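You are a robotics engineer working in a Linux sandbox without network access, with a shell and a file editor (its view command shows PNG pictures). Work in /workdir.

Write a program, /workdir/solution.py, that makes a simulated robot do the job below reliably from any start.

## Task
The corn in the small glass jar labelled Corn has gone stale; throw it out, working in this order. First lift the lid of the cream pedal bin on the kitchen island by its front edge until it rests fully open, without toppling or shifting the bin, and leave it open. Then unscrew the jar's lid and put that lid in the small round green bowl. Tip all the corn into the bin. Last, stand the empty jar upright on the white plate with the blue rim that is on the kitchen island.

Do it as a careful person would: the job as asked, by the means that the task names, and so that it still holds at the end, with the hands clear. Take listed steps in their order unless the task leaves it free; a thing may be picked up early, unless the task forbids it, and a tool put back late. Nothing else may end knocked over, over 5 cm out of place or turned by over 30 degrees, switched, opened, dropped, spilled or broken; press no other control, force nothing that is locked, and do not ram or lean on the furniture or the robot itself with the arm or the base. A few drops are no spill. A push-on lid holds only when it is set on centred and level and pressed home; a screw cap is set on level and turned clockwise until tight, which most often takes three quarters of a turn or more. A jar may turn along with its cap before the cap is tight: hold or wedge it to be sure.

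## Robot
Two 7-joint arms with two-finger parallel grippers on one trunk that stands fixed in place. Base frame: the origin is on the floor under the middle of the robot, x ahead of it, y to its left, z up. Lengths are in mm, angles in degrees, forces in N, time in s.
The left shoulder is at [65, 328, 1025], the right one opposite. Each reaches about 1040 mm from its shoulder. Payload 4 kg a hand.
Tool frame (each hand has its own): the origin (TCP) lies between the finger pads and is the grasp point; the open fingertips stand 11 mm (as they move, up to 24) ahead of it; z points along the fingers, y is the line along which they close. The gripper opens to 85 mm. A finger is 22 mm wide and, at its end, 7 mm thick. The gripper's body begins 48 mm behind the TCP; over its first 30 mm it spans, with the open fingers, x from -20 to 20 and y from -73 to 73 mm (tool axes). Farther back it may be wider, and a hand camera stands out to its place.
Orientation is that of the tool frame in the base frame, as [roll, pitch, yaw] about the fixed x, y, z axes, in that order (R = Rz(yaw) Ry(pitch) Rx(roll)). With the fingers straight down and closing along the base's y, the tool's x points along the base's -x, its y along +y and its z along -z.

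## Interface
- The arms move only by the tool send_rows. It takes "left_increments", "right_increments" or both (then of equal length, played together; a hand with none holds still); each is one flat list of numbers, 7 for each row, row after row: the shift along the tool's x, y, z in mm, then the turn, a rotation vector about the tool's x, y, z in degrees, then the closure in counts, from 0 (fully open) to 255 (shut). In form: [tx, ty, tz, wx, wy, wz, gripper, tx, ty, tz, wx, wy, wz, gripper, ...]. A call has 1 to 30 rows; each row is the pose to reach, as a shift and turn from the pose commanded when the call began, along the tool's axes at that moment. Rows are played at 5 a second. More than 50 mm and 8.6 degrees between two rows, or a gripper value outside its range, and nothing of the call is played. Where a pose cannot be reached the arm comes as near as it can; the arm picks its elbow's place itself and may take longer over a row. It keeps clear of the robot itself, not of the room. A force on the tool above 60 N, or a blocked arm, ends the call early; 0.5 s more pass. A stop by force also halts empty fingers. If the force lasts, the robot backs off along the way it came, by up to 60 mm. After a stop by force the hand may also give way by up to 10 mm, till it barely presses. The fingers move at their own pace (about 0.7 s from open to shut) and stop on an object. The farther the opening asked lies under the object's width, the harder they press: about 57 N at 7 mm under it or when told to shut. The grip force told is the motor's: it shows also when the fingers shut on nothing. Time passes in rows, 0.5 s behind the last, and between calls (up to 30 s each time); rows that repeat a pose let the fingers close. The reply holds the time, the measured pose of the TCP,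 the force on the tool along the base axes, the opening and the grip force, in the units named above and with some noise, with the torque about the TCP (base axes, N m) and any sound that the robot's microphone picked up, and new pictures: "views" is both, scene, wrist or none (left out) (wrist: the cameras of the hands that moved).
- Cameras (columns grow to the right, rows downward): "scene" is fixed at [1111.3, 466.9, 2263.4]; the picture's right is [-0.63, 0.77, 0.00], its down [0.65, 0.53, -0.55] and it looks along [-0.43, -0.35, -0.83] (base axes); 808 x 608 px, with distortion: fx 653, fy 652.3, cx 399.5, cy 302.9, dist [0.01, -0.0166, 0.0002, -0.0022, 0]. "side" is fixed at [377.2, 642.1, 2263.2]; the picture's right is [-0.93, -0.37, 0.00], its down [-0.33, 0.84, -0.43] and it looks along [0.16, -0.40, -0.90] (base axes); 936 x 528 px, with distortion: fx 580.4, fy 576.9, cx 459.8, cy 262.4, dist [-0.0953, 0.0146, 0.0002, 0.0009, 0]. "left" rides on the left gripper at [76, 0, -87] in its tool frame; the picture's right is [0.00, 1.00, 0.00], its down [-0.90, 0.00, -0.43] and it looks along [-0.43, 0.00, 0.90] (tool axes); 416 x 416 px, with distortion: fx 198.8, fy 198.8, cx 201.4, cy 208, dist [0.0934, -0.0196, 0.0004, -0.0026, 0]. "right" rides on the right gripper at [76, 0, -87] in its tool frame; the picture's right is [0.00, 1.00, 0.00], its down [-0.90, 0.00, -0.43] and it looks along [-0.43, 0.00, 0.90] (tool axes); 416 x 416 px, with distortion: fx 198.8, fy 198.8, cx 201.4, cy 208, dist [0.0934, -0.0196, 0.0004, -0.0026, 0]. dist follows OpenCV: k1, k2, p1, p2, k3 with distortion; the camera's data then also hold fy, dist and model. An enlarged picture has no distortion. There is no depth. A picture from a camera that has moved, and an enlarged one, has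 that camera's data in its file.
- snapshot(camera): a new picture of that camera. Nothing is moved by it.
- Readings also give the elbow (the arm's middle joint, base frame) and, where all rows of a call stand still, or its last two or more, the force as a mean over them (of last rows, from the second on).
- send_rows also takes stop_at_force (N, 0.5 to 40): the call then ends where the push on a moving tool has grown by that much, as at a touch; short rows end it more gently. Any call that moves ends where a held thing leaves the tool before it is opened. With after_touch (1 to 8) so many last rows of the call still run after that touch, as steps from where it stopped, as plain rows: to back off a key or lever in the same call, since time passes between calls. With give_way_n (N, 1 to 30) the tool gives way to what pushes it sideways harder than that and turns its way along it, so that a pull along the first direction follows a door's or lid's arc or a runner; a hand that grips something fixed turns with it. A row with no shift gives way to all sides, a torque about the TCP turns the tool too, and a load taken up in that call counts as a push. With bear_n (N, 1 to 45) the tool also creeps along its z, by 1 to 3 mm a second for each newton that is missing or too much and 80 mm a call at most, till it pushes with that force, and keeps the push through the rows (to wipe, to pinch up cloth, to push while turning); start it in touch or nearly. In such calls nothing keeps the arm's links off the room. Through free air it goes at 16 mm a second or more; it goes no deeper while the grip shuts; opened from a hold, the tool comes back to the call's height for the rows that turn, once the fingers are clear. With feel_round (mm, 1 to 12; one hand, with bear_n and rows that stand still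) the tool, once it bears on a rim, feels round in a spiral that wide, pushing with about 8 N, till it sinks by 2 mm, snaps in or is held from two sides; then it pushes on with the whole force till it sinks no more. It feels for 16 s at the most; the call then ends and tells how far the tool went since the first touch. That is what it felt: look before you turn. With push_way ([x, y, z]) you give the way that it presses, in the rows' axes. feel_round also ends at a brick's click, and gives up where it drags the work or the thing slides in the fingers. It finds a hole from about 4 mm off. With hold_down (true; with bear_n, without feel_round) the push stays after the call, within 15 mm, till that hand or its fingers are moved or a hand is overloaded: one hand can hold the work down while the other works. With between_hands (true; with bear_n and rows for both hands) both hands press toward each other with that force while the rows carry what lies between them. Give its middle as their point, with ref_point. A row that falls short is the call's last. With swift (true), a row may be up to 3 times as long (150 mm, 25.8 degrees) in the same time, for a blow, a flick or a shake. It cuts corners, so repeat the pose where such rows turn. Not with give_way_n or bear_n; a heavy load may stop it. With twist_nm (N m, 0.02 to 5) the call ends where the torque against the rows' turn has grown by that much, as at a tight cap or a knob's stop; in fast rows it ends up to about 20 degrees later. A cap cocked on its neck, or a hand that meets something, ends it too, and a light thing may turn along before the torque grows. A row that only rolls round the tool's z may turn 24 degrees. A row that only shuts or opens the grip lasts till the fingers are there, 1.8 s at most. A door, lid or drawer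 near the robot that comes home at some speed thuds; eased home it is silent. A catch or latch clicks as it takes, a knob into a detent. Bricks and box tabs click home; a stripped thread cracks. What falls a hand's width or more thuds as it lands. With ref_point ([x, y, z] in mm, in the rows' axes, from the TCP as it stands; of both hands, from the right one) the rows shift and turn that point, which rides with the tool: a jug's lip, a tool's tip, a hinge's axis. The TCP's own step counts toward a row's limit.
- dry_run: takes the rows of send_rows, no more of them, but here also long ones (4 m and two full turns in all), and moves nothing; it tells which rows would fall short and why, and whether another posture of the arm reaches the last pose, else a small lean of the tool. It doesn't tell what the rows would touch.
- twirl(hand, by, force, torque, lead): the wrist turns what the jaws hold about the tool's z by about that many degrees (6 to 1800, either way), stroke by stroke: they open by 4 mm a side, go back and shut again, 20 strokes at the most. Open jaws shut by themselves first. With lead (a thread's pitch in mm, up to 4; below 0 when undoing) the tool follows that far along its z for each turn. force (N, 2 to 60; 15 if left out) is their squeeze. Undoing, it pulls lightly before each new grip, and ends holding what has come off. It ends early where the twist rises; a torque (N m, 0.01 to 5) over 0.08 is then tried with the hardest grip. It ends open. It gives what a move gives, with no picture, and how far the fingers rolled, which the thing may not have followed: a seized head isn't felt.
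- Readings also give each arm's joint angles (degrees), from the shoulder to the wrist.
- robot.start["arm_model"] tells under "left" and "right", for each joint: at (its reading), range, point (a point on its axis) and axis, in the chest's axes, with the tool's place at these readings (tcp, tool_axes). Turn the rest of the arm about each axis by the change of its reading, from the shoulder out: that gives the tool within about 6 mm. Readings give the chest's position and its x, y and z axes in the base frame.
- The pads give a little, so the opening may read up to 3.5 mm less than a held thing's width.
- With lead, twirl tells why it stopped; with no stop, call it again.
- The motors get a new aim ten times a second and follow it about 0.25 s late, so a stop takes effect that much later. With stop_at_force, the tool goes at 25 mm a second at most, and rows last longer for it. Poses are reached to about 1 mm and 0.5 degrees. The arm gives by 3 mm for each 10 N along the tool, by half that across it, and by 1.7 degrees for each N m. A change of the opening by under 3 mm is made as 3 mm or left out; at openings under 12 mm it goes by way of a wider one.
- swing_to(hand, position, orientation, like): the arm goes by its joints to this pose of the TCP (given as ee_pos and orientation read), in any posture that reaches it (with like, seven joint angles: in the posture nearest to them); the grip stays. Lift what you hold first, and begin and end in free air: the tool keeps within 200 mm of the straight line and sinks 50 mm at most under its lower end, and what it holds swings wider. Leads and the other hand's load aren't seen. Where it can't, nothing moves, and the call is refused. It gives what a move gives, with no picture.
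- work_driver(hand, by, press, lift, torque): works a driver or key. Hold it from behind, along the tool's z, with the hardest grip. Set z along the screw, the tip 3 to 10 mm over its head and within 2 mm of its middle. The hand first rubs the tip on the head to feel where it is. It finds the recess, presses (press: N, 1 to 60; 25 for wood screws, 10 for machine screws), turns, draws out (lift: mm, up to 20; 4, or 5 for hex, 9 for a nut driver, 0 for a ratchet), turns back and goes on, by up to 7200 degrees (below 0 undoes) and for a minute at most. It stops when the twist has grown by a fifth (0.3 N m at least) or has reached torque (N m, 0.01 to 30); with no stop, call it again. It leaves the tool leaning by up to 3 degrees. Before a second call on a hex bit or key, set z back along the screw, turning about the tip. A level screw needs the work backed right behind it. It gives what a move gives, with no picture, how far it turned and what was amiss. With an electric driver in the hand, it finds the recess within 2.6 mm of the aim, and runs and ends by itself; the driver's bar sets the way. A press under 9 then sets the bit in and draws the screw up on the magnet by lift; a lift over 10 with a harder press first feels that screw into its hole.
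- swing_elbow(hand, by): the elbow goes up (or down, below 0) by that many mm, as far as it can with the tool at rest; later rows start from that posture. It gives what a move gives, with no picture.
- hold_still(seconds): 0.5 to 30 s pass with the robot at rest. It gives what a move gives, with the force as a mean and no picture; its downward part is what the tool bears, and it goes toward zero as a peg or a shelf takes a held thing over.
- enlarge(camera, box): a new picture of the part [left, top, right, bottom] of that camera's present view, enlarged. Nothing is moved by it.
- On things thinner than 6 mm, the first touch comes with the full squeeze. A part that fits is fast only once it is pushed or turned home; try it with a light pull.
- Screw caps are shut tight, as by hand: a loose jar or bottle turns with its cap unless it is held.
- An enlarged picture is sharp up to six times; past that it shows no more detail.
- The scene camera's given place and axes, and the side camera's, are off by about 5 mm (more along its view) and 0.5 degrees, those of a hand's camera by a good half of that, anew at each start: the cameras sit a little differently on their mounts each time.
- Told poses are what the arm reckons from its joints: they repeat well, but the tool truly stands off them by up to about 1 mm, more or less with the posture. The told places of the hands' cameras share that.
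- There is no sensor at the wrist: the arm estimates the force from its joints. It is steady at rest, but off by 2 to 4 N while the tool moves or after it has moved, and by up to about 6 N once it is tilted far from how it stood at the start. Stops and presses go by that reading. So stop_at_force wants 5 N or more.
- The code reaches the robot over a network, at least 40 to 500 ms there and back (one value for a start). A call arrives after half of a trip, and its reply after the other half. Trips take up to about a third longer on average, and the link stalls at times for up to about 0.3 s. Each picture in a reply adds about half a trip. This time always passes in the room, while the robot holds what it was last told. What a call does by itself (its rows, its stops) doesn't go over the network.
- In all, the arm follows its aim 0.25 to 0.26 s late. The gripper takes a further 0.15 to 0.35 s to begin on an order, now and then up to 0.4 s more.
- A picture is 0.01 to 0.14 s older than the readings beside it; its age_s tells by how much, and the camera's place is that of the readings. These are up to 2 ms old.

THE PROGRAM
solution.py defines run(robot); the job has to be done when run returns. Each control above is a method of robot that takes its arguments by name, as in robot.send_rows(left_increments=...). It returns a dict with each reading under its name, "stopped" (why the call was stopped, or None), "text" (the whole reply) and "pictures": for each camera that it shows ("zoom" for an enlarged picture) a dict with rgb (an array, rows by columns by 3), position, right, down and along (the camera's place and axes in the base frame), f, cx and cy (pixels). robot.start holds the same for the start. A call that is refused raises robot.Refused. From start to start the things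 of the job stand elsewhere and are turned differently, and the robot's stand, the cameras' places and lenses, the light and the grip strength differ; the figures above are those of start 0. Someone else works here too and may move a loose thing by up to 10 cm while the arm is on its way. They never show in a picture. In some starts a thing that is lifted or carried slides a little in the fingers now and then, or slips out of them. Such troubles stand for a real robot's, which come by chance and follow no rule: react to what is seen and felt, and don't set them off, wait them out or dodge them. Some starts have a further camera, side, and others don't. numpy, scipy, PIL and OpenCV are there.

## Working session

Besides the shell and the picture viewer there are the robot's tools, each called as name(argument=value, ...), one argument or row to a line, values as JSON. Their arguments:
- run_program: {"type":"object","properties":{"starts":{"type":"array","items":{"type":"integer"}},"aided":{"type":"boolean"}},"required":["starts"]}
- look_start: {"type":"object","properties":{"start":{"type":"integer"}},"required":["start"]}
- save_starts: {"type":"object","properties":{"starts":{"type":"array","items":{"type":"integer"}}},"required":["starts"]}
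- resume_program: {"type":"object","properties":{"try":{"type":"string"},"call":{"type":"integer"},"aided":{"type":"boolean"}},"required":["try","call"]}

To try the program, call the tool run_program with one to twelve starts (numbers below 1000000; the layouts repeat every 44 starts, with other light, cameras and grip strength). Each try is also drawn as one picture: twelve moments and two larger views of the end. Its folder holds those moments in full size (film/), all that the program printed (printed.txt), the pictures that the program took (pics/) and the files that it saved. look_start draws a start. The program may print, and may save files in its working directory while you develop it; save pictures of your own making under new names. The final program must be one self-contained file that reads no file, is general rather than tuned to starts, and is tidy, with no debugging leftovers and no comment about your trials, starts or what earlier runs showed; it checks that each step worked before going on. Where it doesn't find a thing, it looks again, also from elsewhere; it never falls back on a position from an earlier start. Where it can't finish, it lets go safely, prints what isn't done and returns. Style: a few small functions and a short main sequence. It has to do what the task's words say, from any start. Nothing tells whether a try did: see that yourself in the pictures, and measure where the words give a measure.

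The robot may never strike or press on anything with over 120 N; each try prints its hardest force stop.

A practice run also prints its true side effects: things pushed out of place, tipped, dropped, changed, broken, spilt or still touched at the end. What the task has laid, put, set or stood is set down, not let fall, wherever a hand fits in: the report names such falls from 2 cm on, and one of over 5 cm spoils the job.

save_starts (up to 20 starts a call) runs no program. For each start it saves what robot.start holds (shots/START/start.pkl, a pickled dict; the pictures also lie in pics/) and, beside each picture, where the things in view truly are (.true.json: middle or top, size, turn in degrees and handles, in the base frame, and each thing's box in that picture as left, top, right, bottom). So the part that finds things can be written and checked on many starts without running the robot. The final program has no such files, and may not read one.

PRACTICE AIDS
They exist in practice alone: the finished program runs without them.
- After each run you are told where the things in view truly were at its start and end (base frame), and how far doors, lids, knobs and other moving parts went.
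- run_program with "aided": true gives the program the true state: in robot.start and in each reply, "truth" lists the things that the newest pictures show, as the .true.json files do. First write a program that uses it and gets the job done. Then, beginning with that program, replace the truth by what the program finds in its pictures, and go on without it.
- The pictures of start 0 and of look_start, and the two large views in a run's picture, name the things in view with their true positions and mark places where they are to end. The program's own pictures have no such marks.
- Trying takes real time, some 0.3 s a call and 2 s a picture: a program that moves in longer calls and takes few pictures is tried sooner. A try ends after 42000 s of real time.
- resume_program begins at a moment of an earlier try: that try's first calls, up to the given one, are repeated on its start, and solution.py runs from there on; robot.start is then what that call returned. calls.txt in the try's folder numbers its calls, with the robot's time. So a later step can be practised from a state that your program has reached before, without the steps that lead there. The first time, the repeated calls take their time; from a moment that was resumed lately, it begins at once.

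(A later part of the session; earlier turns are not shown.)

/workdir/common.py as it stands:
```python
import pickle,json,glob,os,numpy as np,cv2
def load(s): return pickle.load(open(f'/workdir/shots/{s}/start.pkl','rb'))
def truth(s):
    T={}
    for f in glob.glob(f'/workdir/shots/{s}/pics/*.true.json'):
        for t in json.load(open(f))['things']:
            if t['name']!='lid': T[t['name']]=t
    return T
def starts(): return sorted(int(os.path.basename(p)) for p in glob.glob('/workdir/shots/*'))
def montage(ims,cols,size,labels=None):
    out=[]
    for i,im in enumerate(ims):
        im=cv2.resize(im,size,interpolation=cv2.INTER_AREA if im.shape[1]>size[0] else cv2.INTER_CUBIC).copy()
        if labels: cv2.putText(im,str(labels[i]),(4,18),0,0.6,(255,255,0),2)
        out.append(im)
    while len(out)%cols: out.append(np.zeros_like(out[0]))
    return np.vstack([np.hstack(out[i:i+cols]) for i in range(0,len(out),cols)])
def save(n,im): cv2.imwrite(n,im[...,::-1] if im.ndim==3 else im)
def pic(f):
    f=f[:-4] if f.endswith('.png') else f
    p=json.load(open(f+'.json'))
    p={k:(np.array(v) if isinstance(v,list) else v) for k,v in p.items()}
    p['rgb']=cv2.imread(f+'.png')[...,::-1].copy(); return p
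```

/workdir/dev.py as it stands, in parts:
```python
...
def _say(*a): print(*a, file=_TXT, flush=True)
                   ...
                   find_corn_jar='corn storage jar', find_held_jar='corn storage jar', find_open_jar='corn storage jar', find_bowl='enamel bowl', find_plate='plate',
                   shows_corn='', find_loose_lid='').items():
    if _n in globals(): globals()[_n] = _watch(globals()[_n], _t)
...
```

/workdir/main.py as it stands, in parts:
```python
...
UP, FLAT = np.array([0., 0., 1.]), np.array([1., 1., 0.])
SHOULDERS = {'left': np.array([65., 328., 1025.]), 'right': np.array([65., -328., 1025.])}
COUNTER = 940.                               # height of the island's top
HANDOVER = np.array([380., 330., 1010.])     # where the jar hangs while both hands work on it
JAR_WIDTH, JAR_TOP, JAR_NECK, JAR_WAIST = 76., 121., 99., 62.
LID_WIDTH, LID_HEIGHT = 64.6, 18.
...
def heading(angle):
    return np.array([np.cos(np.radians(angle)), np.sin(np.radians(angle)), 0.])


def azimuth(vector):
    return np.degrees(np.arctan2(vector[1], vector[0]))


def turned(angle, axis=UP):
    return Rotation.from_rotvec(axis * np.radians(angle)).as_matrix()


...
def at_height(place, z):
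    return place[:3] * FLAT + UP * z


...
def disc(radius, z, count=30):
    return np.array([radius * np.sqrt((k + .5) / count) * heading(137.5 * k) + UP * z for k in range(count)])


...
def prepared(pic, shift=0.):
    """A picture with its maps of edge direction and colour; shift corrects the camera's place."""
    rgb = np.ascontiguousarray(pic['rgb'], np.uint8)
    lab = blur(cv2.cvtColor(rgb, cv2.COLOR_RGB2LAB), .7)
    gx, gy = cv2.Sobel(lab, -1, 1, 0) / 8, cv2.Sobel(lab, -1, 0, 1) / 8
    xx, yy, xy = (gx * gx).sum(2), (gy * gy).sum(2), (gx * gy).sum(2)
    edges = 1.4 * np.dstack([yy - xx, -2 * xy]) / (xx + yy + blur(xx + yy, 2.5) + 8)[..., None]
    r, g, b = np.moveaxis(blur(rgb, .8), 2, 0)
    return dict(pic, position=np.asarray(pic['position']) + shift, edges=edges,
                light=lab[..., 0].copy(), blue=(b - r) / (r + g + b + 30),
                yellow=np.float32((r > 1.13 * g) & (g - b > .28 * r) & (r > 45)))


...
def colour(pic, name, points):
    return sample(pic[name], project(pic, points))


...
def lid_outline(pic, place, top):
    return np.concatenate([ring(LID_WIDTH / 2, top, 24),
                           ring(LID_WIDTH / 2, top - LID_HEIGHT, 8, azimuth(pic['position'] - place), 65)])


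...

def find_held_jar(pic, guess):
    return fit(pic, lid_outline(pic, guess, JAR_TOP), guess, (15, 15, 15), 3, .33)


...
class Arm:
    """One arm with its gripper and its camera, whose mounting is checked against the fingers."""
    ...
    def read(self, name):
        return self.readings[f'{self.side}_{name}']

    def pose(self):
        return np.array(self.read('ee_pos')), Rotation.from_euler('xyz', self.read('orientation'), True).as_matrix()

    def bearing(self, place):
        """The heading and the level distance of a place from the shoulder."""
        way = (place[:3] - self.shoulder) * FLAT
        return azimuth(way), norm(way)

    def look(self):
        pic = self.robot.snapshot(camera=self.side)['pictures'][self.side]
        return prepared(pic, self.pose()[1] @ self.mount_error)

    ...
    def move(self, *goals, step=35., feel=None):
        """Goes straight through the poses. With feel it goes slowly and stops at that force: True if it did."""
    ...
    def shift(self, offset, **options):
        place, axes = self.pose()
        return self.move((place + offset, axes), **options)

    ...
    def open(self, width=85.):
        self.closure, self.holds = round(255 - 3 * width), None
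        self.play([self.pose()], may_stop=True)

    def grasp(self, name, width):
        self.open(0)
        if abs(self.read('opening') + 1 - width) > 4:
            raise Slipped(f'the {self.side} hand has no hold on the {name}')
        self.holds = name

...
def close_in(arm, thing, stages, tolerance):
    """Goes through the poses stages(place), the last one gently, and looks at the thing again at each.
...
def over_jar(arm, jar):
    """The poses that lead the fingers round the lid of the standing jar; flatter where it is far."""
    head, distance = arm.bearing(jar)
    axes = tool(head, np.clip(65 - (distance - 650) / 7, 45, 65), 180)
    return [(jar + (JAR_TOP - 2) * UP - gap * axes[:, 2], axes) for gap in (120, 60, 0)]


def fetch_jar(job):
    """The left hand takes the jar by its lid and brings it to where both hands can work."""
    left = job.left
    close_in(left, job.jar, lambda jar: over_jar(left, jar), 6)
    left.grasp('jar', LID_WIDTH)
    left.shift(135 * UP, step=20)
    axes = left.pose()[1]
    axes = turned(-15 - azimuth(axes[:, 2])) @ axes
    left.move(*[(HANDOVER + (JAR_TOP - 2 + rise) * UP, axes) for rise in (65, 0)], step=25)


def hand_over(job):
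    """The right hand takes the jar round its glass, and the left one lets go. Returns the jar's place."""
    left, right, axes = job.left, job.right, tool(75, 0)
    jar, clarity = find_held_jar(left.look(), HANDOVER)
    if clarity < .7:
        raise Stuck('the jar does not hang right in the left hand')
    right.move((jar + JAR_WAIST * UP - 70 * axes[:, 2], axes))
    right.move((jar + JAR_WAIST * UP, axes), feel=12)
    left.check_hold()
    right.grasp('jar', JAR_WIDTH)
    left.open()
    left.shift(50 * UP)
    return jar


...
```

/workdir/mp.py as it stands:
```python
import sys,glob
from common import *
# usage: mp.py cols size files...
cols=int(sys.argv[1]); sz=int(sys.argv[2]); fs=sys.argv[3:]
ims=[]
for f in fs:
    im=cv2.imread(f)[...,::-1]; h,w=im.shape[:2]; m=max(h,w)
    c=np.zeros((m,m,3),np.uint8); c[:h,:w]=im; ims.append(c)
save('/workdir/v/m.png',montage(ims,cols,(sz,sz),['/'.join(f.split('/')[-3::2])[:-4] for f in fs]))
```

run_program(
  starts=[145,146,148,149,150,151,152,153,154,155,156,157],
)

```text
start 145: the program ran to its end; ended at 172 s after 97 calls; force stops 0; side effects: none; picture: runs/028_start145/film.png
truly, at the start (base frame, mm): pedal bin lid middle [664.0, 141.0, 1303.0], turned to -0.0 degrees (shut 0.0, open 94.0); corn storage jar middle [622.0, 508.0, 999.0], turned 139.0 degrees; enamel bowl middle [505.0, 328.0, 961.0], turned -141.0 degrees; pedal bin middle [665.0, 141.0, 1112.0], turned -45.0 degrees; plate middle [996.0, -212.0, 949.0], turned -52.0 degrees; lid middle [665.0, 410.0, 1052.0], turned -55.0 degrees; lid middle [622.0, 508.0, 1052.0], turned 139.0 degrees; red peas storage jar middle [665.0, 410.0, 999.0], turned -55.0 degrees; pedal middle [559.0, 35.0, 979.0], turned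 to -0.0 degrees (shut 0.0, open 6.0); pestle middle [775.0, 370.0, 961.0], turned -135.0 degrees
truly, at the end (base frame, mm): pedal bin lid middle [769.0, 246.0, 1414.0], turned to 94.0 degrees (shut 0.0, open 94.0); corn storage jar middle [990.0, -210.0, 1003.0], turned 52.0 degrees; enamel bowl middle [506.0, 330.0, 961.0], turned -141.0 degrees; pedal bin middle [665.0, 141.0, 1112.0], turned -45.0 degrees; plate middle [996.0, -212.0, 949.0], turned -52.0 degrees; lid middle [508.0, 327.0, 953.0], turned 56.0 degrees; lid middle [665.0, 410.0, 1052.0], turned -55.0 degrees; nutmeg grater middle [1039.0, 35.0, 948.0], turned 143.0 degrees; red peas storage jar middle [665.0, 410.0, 999.0], turned -55.0 degrees; pedal middle [559.0, 35.0, 979.0], turned to -0.0 degrees (shut 0.0, open 6.0); wooden mortar middle [905.0, 198.0, 993.0], turned 135.0 degrees
truly, parts that move: pedal bin lid turns from 0 (shut) to 94 (open) degrees: -0 at the start, -0 to 94 on the way, 94 at the end; pedal turns from 0 (shut) to 6 (open) degrees: -0 at the start, -0 to -0 on the way, -0 at the end

start 146: the program ran to its end; ended at 165 s after 88 calls; force stops 0; side effects: none; picture: runs/028_start146/film.png
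truly, at the start (base frame, mm): pedal bin lid middle [664.0, 70.0, 1303.0], turned to -0.0 degrees (shut 0.0, open 94.0); corn storage jar middle [654.0, 463.0, 999.0], turned -55.0 degrees; enamel bowl middle [503.0, 309.0, 961.0], turned -128.0 degrees; pedal bin middle [665.0, 71.0, 1112.0], turned -45.0 degrees; plate middle [881.0, -195.0, 949.0], turned -106.0 degrees; lid middle [665.0, 339.0, 1052.0], turned -55.0 degrees; lid middle [654.0, 463.0, 1052.0], turned -55.0 degrees; red peas storage jar middle [665.0, 339.0, 999.0], turned -55.0 degrees; pedal middle [559.0, -35.0, 979.0], turned to -0.0 degrees (shut 0.0, open 6.0); pestle middle [775.0, 299.0, 961.0], turned -135.0 degrees
truly, at the end (base frame, mm): pedal bin lid middle [769.0, 175.0, 1414.0], turned to 94.0 degrees (shut 0.0, open 94.0); corn storage jar middle [884.0, -194.0, 1003.0], turned -149.0 degrees; enamel bowl middle [502.0, 308.0, 961.0], turned -129.0 degrees; pedal bin middle [665.0, 71.0, 1112.0], turned -45.0 degrees; plate middle [881.0, -195.0, 949.0], turned -106.0 degrees; pedal middle [559.0, -35.0, 979.0], turned to -0.0 degrees (shut 0.0, open 6.0); lid middle [503.0, 307.0, 953.0], turned -135.0 degrees; lid middle [665.0, 339.0, 1052.0], turned -55.0 degrees; red peas storage jar middle [665.0, 339.0, 999.0], turned -55.0 degrees; nutmeg grater middle [1039.0, -35.0, 948.0], turned 143.0 degrees; wooden mortar middle [905.0, 127.0, 993.0], turned 135.0 degrees
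truly, parts that move: pedal bin lid turns from 0 (shut) to 94 (open) degrees: -0 at the start, -0 to 94 on the way, 94 at the end; pedal turns from 0 (shut) to 6 (open) degrees: -0 at the start, -0 to -0 on the way, -0 at the end

start 148: the program ran to its end; ended at 202 s after 102 calls; force stops 0; side effects: none; picture: runs/028_start148/film.png
truly, at the start (base frame, mm): pedal bin lid middle [664.0, -1.0, 1303.0], turned to -0.0 degrees (shut 0.0, open 94.0); corn storage jar middle [654.0, 392.0, 999.0], turned -55.0 degrees; enamel bowl middle [479.0, 187.0, 961.0], turned 50.0 degrees; pedal bin middle [665.0, 0.0, 1112.0], turned -45.0 degrees; plate middle [904.0, -293.0, 949.0], turned 18.0 degrees; lid middle [654.0, 392.0, 1052.0], turned -55.0 degrees; lid middle [665.0, 269.0, 1052.0], turned -55.0 degrees; red peas storage jar middle [665.0, 269.0, 999.0], turned -55.0 degrees; pedal middle [559.0, -106.0, 979.0], turned to -0.0 degrees (shut 0.0, open 6.0)
truly, at the end (base frame, mm): pedal bin lid middle [769.0, 105.0, 1414.0], turned to 94.0 degrees (shut 0.0, open 94.0); corn storage jar middle [904.0, -289.0, 1003.0], turned -132.0 degrees; enamel bowl middle [479.0, 187.0, 961.0], turned 49.0 degrees; pedal bin middle [665.0, 0.0, 1112.0], turned -45.0 degrees; plate middle [904.0, -293.0, 949.0], turned 18.0 degrees; pedal middle [559.0, -106.0, 979.0], turned to -0.0 degrees (shut 0.0, open 6.0); lid middle [480.0, 185.0, 953.0], turned -114.0 degrees; nutmeg grater middle [1039.0, -106.0, 948.0], turned 143.0 degrees; lid middle [665.0, 269.0, 1052.0], turned -55.0 degrees; wooden mortar middle [905.0, 57.0, 993.0], turned 135.0 degrees; red peas storage jar middle [665.0, 269.0, 999.0], turned -55.0 degrees
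truly, parts that move: pedal bin lid turns from 0 (shut) to 94 (open) degrees: -0 at the start, -0 to 94 on the way, 94 at the end; pedal turns from 0 (shut) to 6 (open) degrees: -0 at the start, -0 to -0 on the way, -0 at the end

start 149: the program ran to its end; ended at 176 s after 90 calls; force stops 0; side effects: none; picture: runs/028_start149/film.png
truly, at the start (base frame, mm): pedal bin lid middle [664.0, 141.0, 1303.0], turned to -0.0 degrees (shut 0.0, open 94.0); corn storage jar middle [654.0, 534.0, 999.0], turned -55.0 degrees; enamel bowl middle [427.0, 272.0, 961.0], turned 30.0 degrees; pedal bin middle [665.0, 141.0, 1112.0], turned -45.0 degrees; plate middle [912.0, -110.0, 949.0], turned 36.0 degrees; lid middle [665.0, 410.0, 1052.0], turned -55.0 degrees; red peas storage jar middle [665.0, 410.0, 999.0], turned -55.0 degrees; lid middle [654.0, 534.0, 1052.0], turned -55.0 degrees; pedal middle [559.0, 35.0, 979.0], turned to -0.0 degrees (shut 0.0, open 6.0); pestle middle [775.0, 370.0, 961.0], turned -135.0 degrees
truly, at the end (base frame, mm): pedal bin lid middle [769.0, 246.0, 1414.0], turned to 94.0 degrees (shut 0.0, open 94.0); corn storage jar middle [913.0, -111.0, 1003.0], turned -150.0 degrees; enamel bowl middle [428.0, 273.0, 961.0], turned 30.0 degrees; pedal bin middle [665.0, 141.0, 1112.0], turned -45.0 degrees; plate middle [912.0, -110.0, 949.0], turned 36.0 degrees; lid middle [428.0, 273.0, 953.0], turned -139.0 degrees; pedal middle [559.0, 35.0, 979.0], turned to -0.0 degrees (shut 0.0, open 6.0); lid middle [665.0, 410.0, 1052.0], turned -55.0 degrees; nutmeg grater middle [1039.0, 35.0, 948.0], turned 143.0 degrees; red peas storage jar middle [665.0, 410.0, 999.0], turned -55.0 degrees; wooden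 mortar middle [905.0, 198.0, 993.0], turned 135.0 degrees
truly, parts that move: pedal bin lid turns from 0 (shut) to 94 (open) degrees: -0 at the start, -0 to 94 on the way, 94 at the end; pedal turns from 0 (shut) to 6 (open) degrees: -0 at the start, -0 to -0 on the way, -0 at the end

start 150: the program ran to its end; ended at 173 s after 102 calls; force stops 0; side effects: none; picture: runs/028_start150/film.png
truly, at the start (base frame, mm): pedal bin lid middle [629.0, 247.0, 1303.0], turned to -0.0 degrees (shut 0.0, open 94.0); corn storage jar middle [619.0, 640.0, 999.0], turned -55.0 degrees; enamel bowl middle [451.0, 441.0, 961.0], turned -13.0 degrees; pedal bin middle [629.0, 247.0, 1112.0], turned -45.0 degrees; plate middle [888.0, -17.0, 949.0], turned 6.0 degrees; pedal middle [523.0, 141.0, 979.0], turned to -0.0 degrees (shut 0.0, open 6.0); lid middle [629.0, 516.0, 1052.0], turned -55.0 degrees; red peas storage jar middle [629.0, 516.0, 999.0], turned -55.0 degrees; lid middle [619.0, 640.0, 1052.0], turned -55.0 degrees; pestle middle [740.0, 476.0, 961.0], turned -135.0 degrees
truly, at the end (base frame, mm): pedal bin lid middle [734.0, 352.0, 1414.0], turned to 94.0 degrees (shut 0.0, open 94.0); corn storage jar middle [885.0, -18.0, 1003.0], turned -147.0 degrees; enamel bowl middle [452.0, 441.0, 961.0], turned -14.0 degrees; pedal bin middle [629.0, 247.0, 1112.0], turned -45.0 degrees; plate middle [888.0, -17.0, 949.0], turned 6.0 degrees; lid middle [453.0, 440.0, 953.0], turned -148.0 degrees; lid middle [629.0, 516.0, 1052.0], turned -55.0 degrees; pedal middle [523.0, 141.0, 979.0], turned to -0.0 degrees (shut 0.0, open 6.0); red peas storage jar middle [629.0, 516.0, 999.0], turned -55.0 degrees; nutmeg grater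 middle [1004.0, 141.0, 948.0], turned 143.0 degrees; wooden mortar middle [870.0, 304.0, 993.0], turned 135.0 degrees
truly, parts that move: pedal bin lid turns from 0 (shut) to 94 (open) degrees: -0 at the start, -0 to 94 on the way, 94 at the end; pedal turns from 0 (shut) to 6 (open) degrees: -0 at the start, -0 to -0 on the way, -0 at the end

start 151: the program ran to its end; ended at 167 s after 88 calls; force stops 0; side effects: none; picture: runs/028_start151/film.png
truly, at the start (base frame, mm): pedal bin lid middle [699.0, 176.0, 1303.0], turned to -0.0 degrees (shut 0.0, open 94.0); corn storage jar middle [689.0, 569.0, 999.0], turned -55.0 degrees; enamel bowl middle [506.0, 326.0, 961.0], turned -14.0 degrees; pedal bin middle [700.0, 177.0, 1112.0], turned -45.0 degrees; plate middle [949.0, -79.0, 949.0], turned -42.0 degrees; lid middle [700.0, 445.0, 1052.0], turned -55.0 degrees; red peas storage jar middle [700.0, 445.0, 999.0], turned -55.0 degrees; pedal middle [594.0, 71.0, 979.0], turned to -0.0 degrees (shut 0.0, open 6.0); lid middle [689.0, 569.0, 1052.0], turned -55.0 degrees
truly, at the end (base frame, mm): pedal bin lid middle [805.0, 281.0, 1414.0], turned to 94.0 degrees (shut 0.0, open 94.0); corn storage jar middle [948.0, -79.0, 1003.0], turned -150.0 degrees; enamel bowl middle [506.0, 325.0, 961.0], turned -15.0 degrees; pedal bin middle [700.0, 177.0, 1112.0], turned -45.0 degrees; plate middle [949.0, -79.0, 949.0], turned -42.0 degrees; lid middle [506.0, 326.0, 953.0], turned -141.0 degrees; pedal middle [594.0, 71.0, 979.0], turned to -0.0 degrees (shut 0.0, open 6.0); nutmeg grater middle [1075.0, 71.0, 948.0], turned 143.0 degrees; lid middle [700.0, 445.0, 1052.0], turned -55.0 degrees; wooden mortar middle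 [940.0, 233.0, 993.0], turned 135.0 degrees; red peas storage jar middle [700.0, 445.0, 999.0], turned -55.0 degrees
truly, parts that move: pedal bin lid turns from 0 (shut) to 94 (open) degrees: -0 at the start, -0 to 94 on the way, 94 at the end; pedal turns from 0 (shut) to 6 (open) degrees: -0 at the start, -0 to -0 on the way, -0 at the end

start 152: the program ran to its end; ended at 163 s after 88 calls; force stops 0; side effects: none; picture: runs/028_start152/film.png
truly, at the start (base frame, mm): pedal bin lid middle [664.0, 211.0, 1303.0], turned to -0.0 degrees (shut 0.0, open 94.0); corn storage jar middle [654.0, 605.0, 999.0], turned -55.0 degrees; enamel bowl middle [469.0, 397.0, 961.0], turned -54.0 degrees; pedal bin middle [665.0, 212.0, 1112.0], turned -45.0 degrees; plate middle [971.0, -104.0, 949.0], turned 141.0 degrees; pedal middle [559.0, 106.0, 979.0], turned to -0.0 degrees (shut 0.0, open 6.0); lid middle [665.0, 481.0, 1052.0], turned -55.0 degrees; red peas storage jar middle [665.0, 481.0, 999.0], turned -55.0 degrees; lid middle [654.0, 605.0, 1052.0], turned -55.0 degrees
truly, at the end (base frame, mm): pedal bin lid middle [769.0, 317.0, 1414.0], turned to 94.0 degrees (shut 0.0, open 94.0); corn storage jar middle [976.0, -98.0, 1003.0], turned -151.0 degrees; enamel bowl middle [469.0, 397.0, 961.0], turned -54.0 degrees; pedal bin middle [665.0, 212.0, 1112.0], turned -45.0 degrees; plate middle [971.0, -104.0, 949.0], turned 141.0 degrees; lid middle [469.0, 398.0, 953.0], turned -140.0 degrees; lid middle [665.0, 481.0, 1052.0], turned -55.0 degrees; nutmeg grater middle [1039.0, 106.0, 948.0], turned 143.0 degrees; red peas storage jar middle [665.0, 481.0, 999.0], turned -55.0 degrees; pedal middle [559.0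, 106.0, 979.0], turned to -0.0 degrees (shut 0.0, open 6.0); wooden mortar middle [905.0, 269.0, 993.0], turned 135.0 degrees
truly, parts that move: pedal bin lid turns from 0 (shut) to 94 (open) degrees: -0 at the start, -0 to 94 on the way, 94 at the end; pedal turns from 0 (shut) to 6 (open) degrees: -0 at the start, -0 to -0 on the way, -0 at the end

start 153: the program ran to its end; ended at 78 s after 46 calls; force stops 0; side effects: island corn tipped; island corn was dropped, not set down; picture: runs/028_start153/film.png
truly, at the start (base frame, mm): pedal bin lid middle [699.0, 176.0, 1303.0], turned to -0.0 degrees (shut 0.0, open 94.0); corn storage jar middle [689.0, 569.0, 999.0], turned -55.0 degrees; enamel bowl middle [508.0, 344.0, 961.0], turned -99.0 degrees; pedal bin middle [700.0, 177.0, 1112.0], turned -45.0 degrees; plate middle [902.0, -95.0, 949.0], turned -116.0 degrees; lid middle [700.0, 445.0, 1052.0], turned -55.0 degrees; red peas storage jar middle [700.0, 445.0, 999.0], turned -55.0 degrees; pedal middle [594.0, 71.0, 979.0], turned to -0.0 degrees (shut 0.0, open 6.0); lid middle [689.0, 569.0, 1052.0], turned -55.0 degrees
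truly, at the end (base frame, mm): pedal bin lid middle [805.0, 281.0, 1414.0], turned to 94.0 degrees (shut 0.0, open 94.0); corn storage jar middle [753.0, 502.0, 978.0], turned -134.0 degrees; enamel bowl middle [508.0, 344.0, 961.0], turned -99.0 degrees; pedal bin middle [700.0, 177.0, 1112.0], turned -45.0 degrees; plate middle [902.0, -95.0, 949.0], turned -116.0 degrees; pedal middle [594.0, 71.0, 979.0], turned to -0.0 degrees (shut 0.0, open 6.0); lid middle [701.0, 446.0, 1052.0], turned -57.0 degrees; red peas storage jar middle [701.0, 446.0, 999.0], turned -57.0 degrees
truly, parts that move: pedal bin lid turns from 0 (shut) to 94 (open) degrees: -0 at the start, -0 to 94 on the way, 94 at the end; pedal turns from 0 (shut) to 6 (open) degrees: -0 at the start, -0 to -0 on the way, -0 at the end
Not done: unscrewing the jar, putting its lid in the bowl, tipping the corn into the bin, standing the jar on the plate (the corn jar is not to be seen).

start 154: the program ran to its end; ended at 181 s after 97 calls; force stops 0; side effects: none; picture: runs/028_start154/film.png
truly, at the start (base frame, mm): pedal bin lid middle [664.0, -71.0, 1303.0], turned to -0.0 degrees (shut 0.0, open 94.0); corn storage jar middle [663.0, 338.0, 999.0], turned -138.0 degrees; enamel bowl middle [493.0, 101.0, 961.0], turned 67.0 degrees; pedal bin middle [665.0, -71.0, 1112.0], turned -45.0 degrees; plate middle [908.0, -362.0, 949.0], turned -61.0 degrees; pedal middle [559.0, -177.0, 979.0], turned to -0.0 degrees (shut 0.0, open 6.0); lid middle [663.0, 338.0, 1052.0], turned -138.0 degrees; lid middle [665.0, 198.0, 1052.0], turned -55.0 degrees; red peas storage jar middle [665.0, 198.0, 999.0], turned -55.0 degrees
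truly, at the end (base frame, mm): pedal bin lid middle [769.0, 34.0, 1414.0], turned to 94.0 degrees (shut 0.0, open 94.0); corn storage jar middle [903.0, -359.0, 1003.0], turned 133.0 degrees; enamel bowl middle [494.0, 101.0, 961.0], turned 68.0 degrees; pedal bin middle [665.0, -71.0, 1112.0], turned -45.0 degrees; plate middle [908.0, -362.0, 949.0], turned -61.0 degrees; pedal middle [559.0, -177.0, 979.0], turned to -0.0 degrees (shut 0.0, open 6.0); nutmeg grater middle [1039.0, -177.0, 948.0], turned 143.0 degrees; wooden mortar middle [905.0, -14.0, 993.0], turned 135.0 degrees; lid middle [665.0, 198.0, 1052.0], turned -55.0 degrees; lid middle [494.0, 102.0, 953.0], turned 154.0 degrees; red peas storage jar middle [665.0, 198.0, 999.0], turned -55.0 degrees
truly, parts that move: pedal bin lid turns from 0 (shut) to 94 (open) degrees: -0 at the start, -0 to 94 on the way, 94 at the end; pedal turns from 0 (shut) to 6 (open) degrees: -0 at the start, -0 to -0 on the way, -0 at the end

start 155: the program ran to its end; ended at 173 s after 102 calls; force stops 0; side effects: none; picture: runs/028_start155/film.png
truly, at the start (base frame, mm): pedal bin lid middle [664.0, 70.0, 1303.0], turned to -0.0 degrees (shut 0.0, open 94.0); corn storage jar middle [586.0, 400.0, 999.0], turned -40.0 degrees; enamel bowl middle [472.0, 220.0, 961.0], turned -165.0 degrees; pedal bin middle [665.0, 71.0, 1112.0], turned -45.0 degrees; plate middle [966.0, -245.0, 949.0], turned -85.0 degrees; lid middle [586.0, 400.0, 1052.0], turned -40.0 degrees; lid middle [665.0, 339.0, 1052.0], turned -55.0 degrees; red peas storage jar middle [665.0, 339.0, 999.0], turned -55.0 degrees; pedal middle [559.0, -35.0, 979.0], turned to -0.0 degrees (shut 0.0, open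 6.0); pestle middle [775.0, 299.0, 961.0], turned -135.0 degrees
truly, at the end (base frame, mm): pedal bin lid middle [769.0, 175.0, 1414.0], turned to 94.0 degrees (shut 0.0, open 94.0); corn storage jar middle [965.0, -241.0, 1003.0], turned -130.0 degrees; enamel bowl middle [472.0, 220.0, 961.0], turned -165.0 degrees; pedal bin middle [665.0, 71.0, 1112.0], turned -45.0 degrees; plate middle [966.0, -245.0, 949.0], turned -85.0 degrees; lid middle [473.0, 221.0, 953.0], turned -114.0 degrees; nutmeg grater middle [1039.0, -35.0, 948.0], turned 143.0 degrees; lid middle [665.0, 339.0, 1052.0], turned -55.0 degrees; pedal middle [559.0, -35.0, 979.0], turned to -0.0 degrees (shut 0.0, open 6.0); red peas storage jar middle [665.0, 339.0, 999.0], turned -55.0 degrees; wooden mortar middle [905.0, 127.0, 993.0], turned 135.0 degrees
truly, parts that move: pedal bin lid turns from 0 (shut) to 94 (open) degrees: -0 at the start, -0 to 94 on the way, 94 at the end; pedal turns from 0 (shut) to 6 (open) degrees: -0 at the start, -0 to -0 on the way, -0 at the end; left island drawer slides from 0 (shut) to 343 (open) mm: 0 at the start, 0 to 0 on the way, 0 at the end

start 156: the program ran to its end; ended at 163 s after 90 calls; force stops 0; side effects: none; picture: runs/028_start156/film.png
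truly, at the start (base frame, mm): pedal bin lid middle [664.0, 211.0, 1303.0], turned to -0.0 degrees (shut 0.0, open 94.0); corn storage jar middle [654.0, 605.0, 999.0], turned -55.0 degrees; enamel bowl middle [493.0, 370.0, 961.0], turned -71.0 degrees; pedal bin middle [665.0, 212.0, 1112.0], turned -45.0 degrees; plate middle [839.0, 1.0, 949.0], turned -48.0 degrees; pedal middle [559.0, 106.0, 979.0], turned to -0.0 degrees (shut 0.0, open 6.0); lid middle [665.0, 481.0, 1052.0], turned -55.0 degrees; red peas storage jar middle [665.0, 481.0, 999.0], turned -55.0 degrees; lid middle [654.0, 605.0, 1052.0], turned -55.0 degrees
truly, at the end (base frame, mm): pedal bin lid middle [769.0, 317.0, 1414.0], turned to 94.0 degrees (shut 0.0, open 94.0); corn storage jar middle [827.0, 0.0, 1003.0], turned -142.0 degrees; enamel bowl middle [493.0, 369.0, 961.0], turned -71.0 degrees; pedal bin middle [665.0, 212.0, 1112.0], turned -45.0 degrees; plate middle [839.0, 1.0, 949.0], turned -48.0 degrees; pedal middle [559.0, 106.0, 979.0], turned to -0.0 degrees (shut 0.0, open 6.0); lid middle [493.0, 369.0, 953.0], turned -139.0 degrees; lid middle [665.0, 481.0, 1052.0], turned -55.0 degrees; red peas storage jar middle [665.0, 481.0, 999.0], turned -55.0 degrees; wooden mortar middle [905.0, 269.0, 993.0], turned 135.0 degrees; nutmeg grater middle [1039.0, 106.0, 948.0], turned 143.0 degrees
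truly, parts that move: pedal bin lid turns from 0 (shut) to 94 (open) degrees: -0 at the start, -0 to 94 on the way, 94 at the end; pedal turns from 0 (shut) to 6 (open) degrees: -0 at the start, -0 to -0 on the way, -0 at the end

start 157: the program ran to its end; ended at 163 s after 88 calls; force stops 0; side effects: none; picture: runs/028_start157/film.png
truly, at the start (base frame, mm): pedal bin lid middle [664.0, 70.0, 1303.0], turned to -0.0 degrees (shut 0.0, open 94.0); corn storage jar middle [654.0, 463.0, 999.0], turned -55.0 degrees; enamel bowl middle [486.0, 225.0, 961.0], turned 146.0 degrees; pedal bin middle [665.0, 71.0, 1112.0], turned -45.0 degrees; plate middle [972.0, -293.0, 949.0], turned -162.0 degrees; lid middle [665.0, 339.0, 1052.0], turned -55.0 degrees; lid middle [654.0, 463.0, 1052.0], turned -55.0 degrees; red peas storage jar middle [665.0, 339.0, 999.0], turned -55.0 degrees; pedal middle [559.0, -35.0, 979.0], turned to -0.0 degrees (shut 0.0, open 6.0); pestle middle [775.0, 299.0, 961.0], turned -135.0 degrees
truly, at the end (base frame, mm): pedal bin lid middle [769.0, 175.0, 1414.0], turned to 94.0 degrees (shut 0.0, open 94.0); corn storage jar middle [969.0, -294.0, 1003.0], turned -157.0 degrees; enamel bowl middle [486.0, 224.0, 961.0], turned 146.0 degrees; pedal bin middle [665.0, 71.0, 1112.0], turned -45.0 degrees; plate middle [972.0, -293.0, 949.0], turned -162.0 degrees; lid middle [486.0, 223.0, 953.0], turned -134.0 degrees; lid middle [665.0, 339.0, 1052.0], turned -55.0 degrees; nutmeg grater middle [1039.0, -35.0, 948.0], turned 143.0 degrees; red peas storage jar middle [665.0, 339.0, 999.0], turned -55.0 degrees; pedal middle [559.0, -35.0, 979.0], turned to -0.0 degrees (shut 0.0, open 6.0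)
truly, parts that move: pedal bin lid turns from 0 (shut) to 94 (open) degrees: -0 at the start, -0 to 94 on the way, 94 at the end; pedal turns from 0 (shut) to 6 (open) degrees: -0 at the start, -0 to -0 on the way, -0 at the end
```

```bash
cd /workdir; cat runs/028*/printed.txt; for s in 145 148 150 153 154 155; do echo "$s: $(awk 'NR>=28 && NR<=47{printf "%s:%.1f ", substr($4,1,2), $2-p} {p=$2}' runs/028_start$s/calls.txt)"; done; cat > t32.py <<'E'
import json,glob
def J(e):
    t=e.get('truth') or []; t=t['things'] if isinstance(t,dict) else t
    return next((x for x in t if x['name']=='corn storage jar'),None)
for f in sorted(glob.glob('runs/*/log.json')):
    try: L=json.load(open(f))
    except Exception: continue
    for i,e in enumerate(L):
        if isinstance(e,dict) and 'left the tool' in (e.get('stopped') or '') and 'left_ee_pos' in e:
            j=next((J(x) for x in L[i:] if J(x)),None)
            print(f.split('/')[1],e['stopped'][:28],'hand z',e['left_ee_pos'][2],'op',e['left_opening'],'->',j and (j['centre'][2],j['tilt']))
E
python3 t32.py; d=runs/028_start153/pics; python3 mp.py 4 330 $(ls $d/*_left.png | tail -6 | head -4)
```

```text
Not done: unscrewing the jar, putting its lid in the bowl, tipping the corn into the bin, standing the jar on the plate (the corn jar is not to be seen).
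145: sn:0.1 se:3.1 sn:0.0 se:2.0 se:2.0 se:4.5 sn:0.1 se:1.4 se:3.4 se:1.9 se:2.0 se:1.1 se:1.4 sn:0.1 sn:0.2 se:2.4 tw:12.7 se:0.7 se:2.4 se:6.7 
148: sn:0.3 se:3.4 sn:0.3 se:2.4 se:1.8 se:1.0 se:1.0 se:2.0 se:1.8 se:1.1 sn:0.4 se:1.5 sn:0.3 se:2.6 sn:0.3 se:3.5 sn:0.3 se:2.3 se:2.2 se:3.8 
150: sn:0.1 se:3.1 sn:0.1 se:2.1 se:1.8 se:0.7 se:0.8 se:1.8 se:0.8 se:0.8 sn:0.1 se:1.3 sn:0.1 se:1.5 sn:0.1 se:3.1 sn:0.1 se:1.9 se:2.0 se:4.4 
153: sn:0.4 se:3.4 sn:0.4 se:2.4 se:2.3 se:1.1 se:1.1 se:1.9 se:1.0 se:1.1 sn:0.3 se:3.2 sn:0.3 se:1.7 sn:0.4 se:2.1 sn:0.4 sn:0.6 sn:0.7 
154: sn:0.2 se:3.9 sn:0.1 se:2.1 se:2.0 se:3.7 sn:0.2 se:1.7 se:3.5 se:1.9 se:1.2 se:1.1 se:1.4 sn:0.1 sn:0.3 se:2.7 tw:12.6 se:0.9 se:2.4 se:6.4 
155: sn:0.1 se:3.1 sn:0.1 se:2.0 se:1.7 se:0.8 se:0.8 se:2.6 se:0.8 se:0.8 sn:0.1 se:1.2 sn:0.1 se:1.3 sn:0.1 se:3.1 sn:0.1 se:2.0 se:2.0 se:3.0 
011_start3 stopped in row 6 (left hand) hand z 1151.6 op 0.0 -> (999.0, 0)
011_start3 stopped in row 5 (left hand) hand z 1143.0 op 0.0 -> (999.0, 0)
012_start10 stopped in row 5 (left hand) hand z 1138.3 op 2.4 -> (999.0, 0)
015_start26 stopped in row 4 (left hand) hand z 1133.3 op 40.5 -> (999.0, 0)
015_start26 stopped in row 6 (left hand) hand z 1157.5 op 35.2 -> (1000.0, 2)
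015_start26 stopped in row 5 (left hand) hand z 1142.4 op 21.2 -> (999.0, 0)
017_start41 stopped in row 6 (left hand) hand z 1156.9 op 12.8 -> (999.0, 0)
018_start16 stopped in row 6 (left hand) hand z 1161.8 op 8.2 -> (999.0, 0)
020_start29 stopped in row 5 (left hand) hand z 1147.5 op 22.7 -> (999.0, 0)
021_start23 stopped in row 7 (left hand) hand z 1194.5 op 30.3 -> (971.0, 112)
027_start143 stopped in row 5 (left hand) hand z 1153.4 op 12.8 -> (999.0, 1)
027_start143 stopped in row 7 (left hand) hand z 1194.2 op 52.5 -> (978.0, 89)
```

View /workdir/v/m.png

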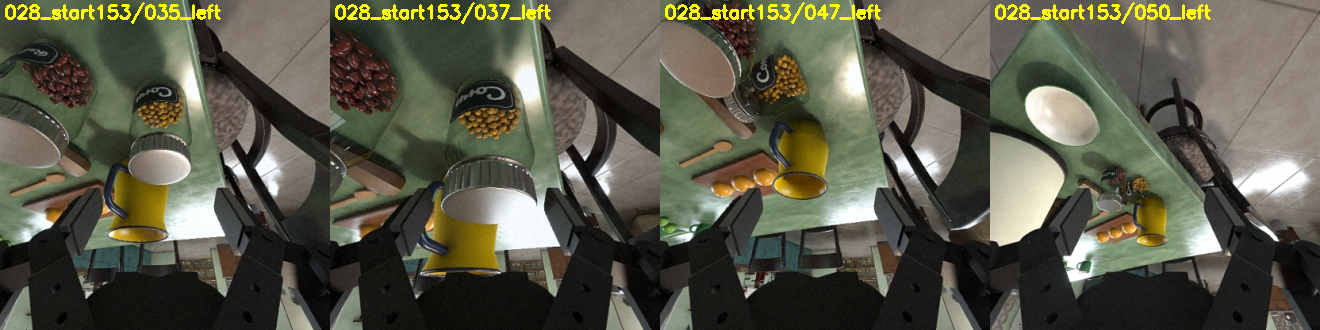

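```bash
cd /workdir; python3 - <<'E'
s=open('main.py').read()
def rep(a,b):
    global s
    assert s.count(a)==1,a
    s=s.replace(a,b)
rep('''def find_held_jar(pic, guess):''','''def find_other_jar(pic, corn_jar, span):
    """The jar of red peas that stands near the corn jar."""
    def peas(places):
        bottom = places + disc(27, 23)
        red = (colour(pic, 'blue', bottom) < -.04) * (1 - colour(pic, 'yellow', bottom))
        return np.minimum(red.mean(1) / .3, 1) * (norm(places[:, 0] - corn_jar, axis=1) > 65)
    return fit(pic, lid_outline(pic, corn_jar, JAR_TOP), corn_jar, (span, span, 0), 4, .43, peas)


def find_held_jar(pic, guess):''')
open('main.py','w').write(s)
E
cat > t33.py <<'E'
import sys,glob,json,numpy as np,cv2
import main as M
def load(f):
    d=json.load(open(f[:-4]+'.json')); d={k:(np.array(v) if isinstance(v,list) and k!='dist' else v) for k,v in d.items()}
    d['rgb']=cv2.imread(f)[...,::-1].copy(); return M.prepared(d)
T={145:(622,508,665,410),146:(654,463,665,339),148:(654,392,665,269),149:(654,534,665,410),150:(619,640,629,516),151:(689,569,700,445),152:(654,605,665,481),153:(689,569,700,445),154:(663,338,665,198),155:(586,400,665,339),156:(654,605,665,481),157:(654,463,665,339),172:(689,640,700,516),143:(689,640,700,516),21:(689,569,700,445),132:(593,549,665,481),133:(689,569,700,445)}
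for d in sorted(glob.glob('runs/02[378]_*')):
    s=int(d.split('start')[1])
    if s not in T: continue
    corn=np.array([*T[s][:2],940.]); peas=np.array([*T[s][2:],940.])
    class A: shoulder=M.SHOULDERS['left']; bearing=M.Arm.bearing
    pl,ax=M.over_jar(A(),corn)[0]; cam=pl+ax@[76,0,-87]
    for f in sorted(glob.glob(d+'/pics/*_left.png')):
        if np.linalg.norm(np.array(json.load(open(f[:-4]+'.json'))['position'])-cam)>20: continue
        p=load(f); o,c=M.find_other_jar(p,corn,200)
        fit=M.fit
        M.fit=lambda pic,ol,g,sp,st,cl,w: fit(pic,ol,g,sp,st,cl,lambda pl:w(pl)*(np.linalg.norm(pl[:,0]-peas,axis=1)>25))
        o2,c2=M.find_other_jar(p,corn,200); M.fit=fit
        print(s,f[-12:-9],'err',(o-peas)[:2].round(1),round(float(c),2),'| false',(o2-peas)[:2].round(),round(float(c2),2))
E
python3 t33.py
```

```text
132 031 err [-2. -2.] 1.31 | false [90. 43.] 0.69
143 029 err [ 1.5 -2.2] 1.34 | false [182. -30.] 0.95
143 046 err [ 0.8 -2.8] 1.37 | false [182. -30.] 0.95
172 032 err [-1.2 -0.5] 1.24 | false [135.  54.] 0.88
21 032 err [-0.5 -1.2] 1.31 | false [ 43. 222.] 0.78
145 031 err [-3.5 -0.2] 1.27 | false [154.  80.] 0.71
146 031 err [0.5 1.2] 1.07 | false [170.  86.] 0.8
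148 032 err [-0.8 -3.5] 1.34 | false [ 60. -70.] 0.76
148 049 err [-0.5 -3.2] 1.34 | false [ 60. -69.] 0.77
149 032 err [-5.  -0.8] 1.33 | false [161.  86.] 0.75
150 031 err [5. 1.] 1.34 | false [167.  31.] 0.67
150 047 err [4.8 0.8] 1.33 | false [147. 270.] 0.66
151 031 err [-3.5  1. ] 1.31 | false [ 44. 226.] 0.76
152 032 err [-3.5  3.2] 1.21 | false [190. -23.] 0.8
153 032 err [-3.   0.2] 1.34 | false [188. -20.] 0.75
154 032 err [-3.5  0.8] 1.58 | false [143.  71.] 0.75
155 031 err [ 2.2 -2.5] 1.12 | false [  60. -127.] 0.86
155 048 err [ 1.5 -2.5] 1.21 | false [  60. -127.] 0.92
156 031 err [-1. -2.] 1.28 | false [134. 219.] 0.65
157 031 err [ 3. -4.] 1.22 | false [150.  70.] 0.63
```

```bash
cd /workdir; python3 - <<'E'
s=open('main.py').read()
def rep(a,b):
    global s
    assert s.count(a)==1,a
    s=s.replace(a,b)
rep('''        bottom = places + disc(27, 23)
        red = (colour(pic, 'blue', bottom) < -.04) * (1 - colour(pic, 'yellow', bottom))
        return np.minimum(red.mean(1) / .3, 1) * (norm(places[:, 0] - corn_jar, axis=1) > 65)
''','''        return np.minimum(colour(pic, 'red', places + disc(27, 23)).mean(1) / .3, 1)
''')
rep('''def find_other_jar(pic, corn_jar, span):
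    """The jar of red peas that stands near the corn jar."""''','''def find_peas_jar(pic, guess, span):''')
rep("lid_outline(pic, corn_jar, JAR_TOP), corn_jar, (span, span, 0), 4, .43, peas)","lid_outline(pic, guess, JAR_TOP), guess, (span, span, 0), 4, .43, peas)")
rep('''                yellow=np.float32((r > 1.13 * g) & (g - b > .28 * r) & (r > 45)))''','''                red=np.float32((r > 1.3 * g) & (g - b < .13 * r)),
                yellow=np.float32((r > 1.13 * g) & (g - b > .28 * r) & (r > 45)))''')
open('main.py','w').write(s)
E
sed -i 's/find_other_jar/find_peas_jar/g; s/    for f in sorted(glob.glob(d+/    for f in sorted(glob.glob(d+/' t33.py
python3 - <<'E'
s=open('/workdir/t33.py').read()
s=s.replace("print(s,f[-12:-9],","red=M.colour(p,'red',(peas+M.disc(27,23))[None]).mean()\n        print(s,'red',round(float(red),2),")
open('/workdir/t33.py','w').write(s)
E
python3 t33.py
```

```text
132 red 0.63 err [-2. -2.] 1.31 | false [24. -8.] 0.38
143 red 0.62 err [ 1.5 -2.2] 1.34 | false [ 20. -14.] 0.41
143 red 0.62 err [ 0.8 -2.8] 1.37 | false [ 20. -15.] 0.41
172 red 0.48 err [-1.2 -0.5] 1.24 | false [24. 10.] 0.33
21 red 0.44 err [-0.5 -1.2] 1.31 | false [ -6. -24.] 0.27
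145 red 0.65 err [-3.5 -0.2] 1.27 | false [23. 10.] 0.31
146 red 0.7 err [0.5 1.2] 1.07 | false [-8. 25.] 0.26
148 red 0.69 err [-0.8 -3.5] 1.34 | false [ 16. -20.] 0.38
148 red 0.73 err [-0.5 -3.2] 1.34 | false [ 16. -19.] 0.41
149 red 0.59 err [-5.  -0.8] 1.33 | false [-12. -27.] 0.29
150 red 0.39 err [5. 1.] 1.34 | false [12. 24.] 0.22
150 red 0.4 err [4.8 0.8] 1.33 | false [-28. 272.] 0.23
151 red 0.34 err [-3.5  1. ] 1.31 | false [-20.  16.] 0.2
152 red 0.62 err [-3.5  3.2] 1.21 | false [-34.  18.] 0.31
153 red 0.59 err [-3.   0.2] 1.34 | false [ -9. -24.] 0.35
154 red 0.6 err [-3.5  0.8] 1.58 | false [  6. -26.] 0.48
155 red 0.54 err [ 2.2 -2.5] 1.12 | false [25. -3.] 0.3
155 red 0.57 err [ 1.5 -2.5] 1.21 | false [25. -4.] 0.33
156 red 0.43 err [-1. -2.] 1.28 | false [ -7. -27.] 0.24
157 red 0.57 err [ 3. -4.] 1.22 | false [ 20. -17.] 0.38
```

```bash
cd /workdir; python3 - <<'E'
s=open('main.py').read()
a=s.index('def fetch_jar(job):'); b=s.index('def hand_over(job):')
s=s[:a]+'''def way_to_handover(jar, bin_, peas, clarity):
    """The lift and the bend of the jar's way: low along the island's edge if the peas are seen to stand
    clear of that, or else over their top."""
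    bend = jar - 130 * heading(bin_[3])
    way = np.concatenate([np.linspace(jar, bend), np.linspace(bend, HANDOVER)])
    if clarity >= .8 and norm((way - peas) * FLAT, axis=1).min() > JAR_WIDTH + 10:
        return 60, bend
    return JAR_TOP + 14, HANDOVER


def fetch_jar(job):
    """The left hand takes the jar by its lid and brings it to where both hands can work."""
    left, jar = job.left, job.jar
    left.move(over_jar(left, jar.place)[0])
    sighting = find_peas_jar(left.look(), jar.place, 200)
    close_in(left, jar, lambda place: over_jar(left, place), 6)
    lift, bend = way_to_handover(jar.place, job.bin.place, *sighting)
    left.grasp('jar', LID_WIDTH)
    left.shift(lift * UP, step=20)
    axes = left.pose()[1]
    left.move(*[(place + (JAR_TOP - 2) * UP, turned(head - azimuth(axes[:, 2])) @ axes) for place, head in
                ((at_height(bend, COUNTER + lift), left.bearing(bend)[0]), (HANDOVER, -15))], step=25)


'''+s[b:]
s=s.replace('''def find_peas_jar(pic, guess, span):
''','''def find_peas_jar(pic, guess, span):
    """The standing jar that has red peas at its bottom."""
''')
open('main.py','w').write(s)
E
awk 'length>120' main.py; python3 -c "import main"; sed -i "s/shows_corn='', /shows_corn='', find_peas_jar='red peas storage jar', /" dev.py
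cat main.py dev.py > solution.py; cat >> solution.py <<'E'

_way = way_to_handover
def way_to_handover(jar, bin_, peas, clarity):
    if abs(bin_[1] - 177) < 20: clarity = 0     # exercise the high route too
    r = _way(jar, bin_, peas, clarity); bend = jar - 130 * heading(bin_[3])
    _say('     WAY', r[0], 'gap', norm((np.concatenate([np.linspace(jar, bend), np.linspace(bend, HANDOVER)]) - peas) * FLAT, axis=1).min().round(1))
    return r
E
```

```text
(no output)
```

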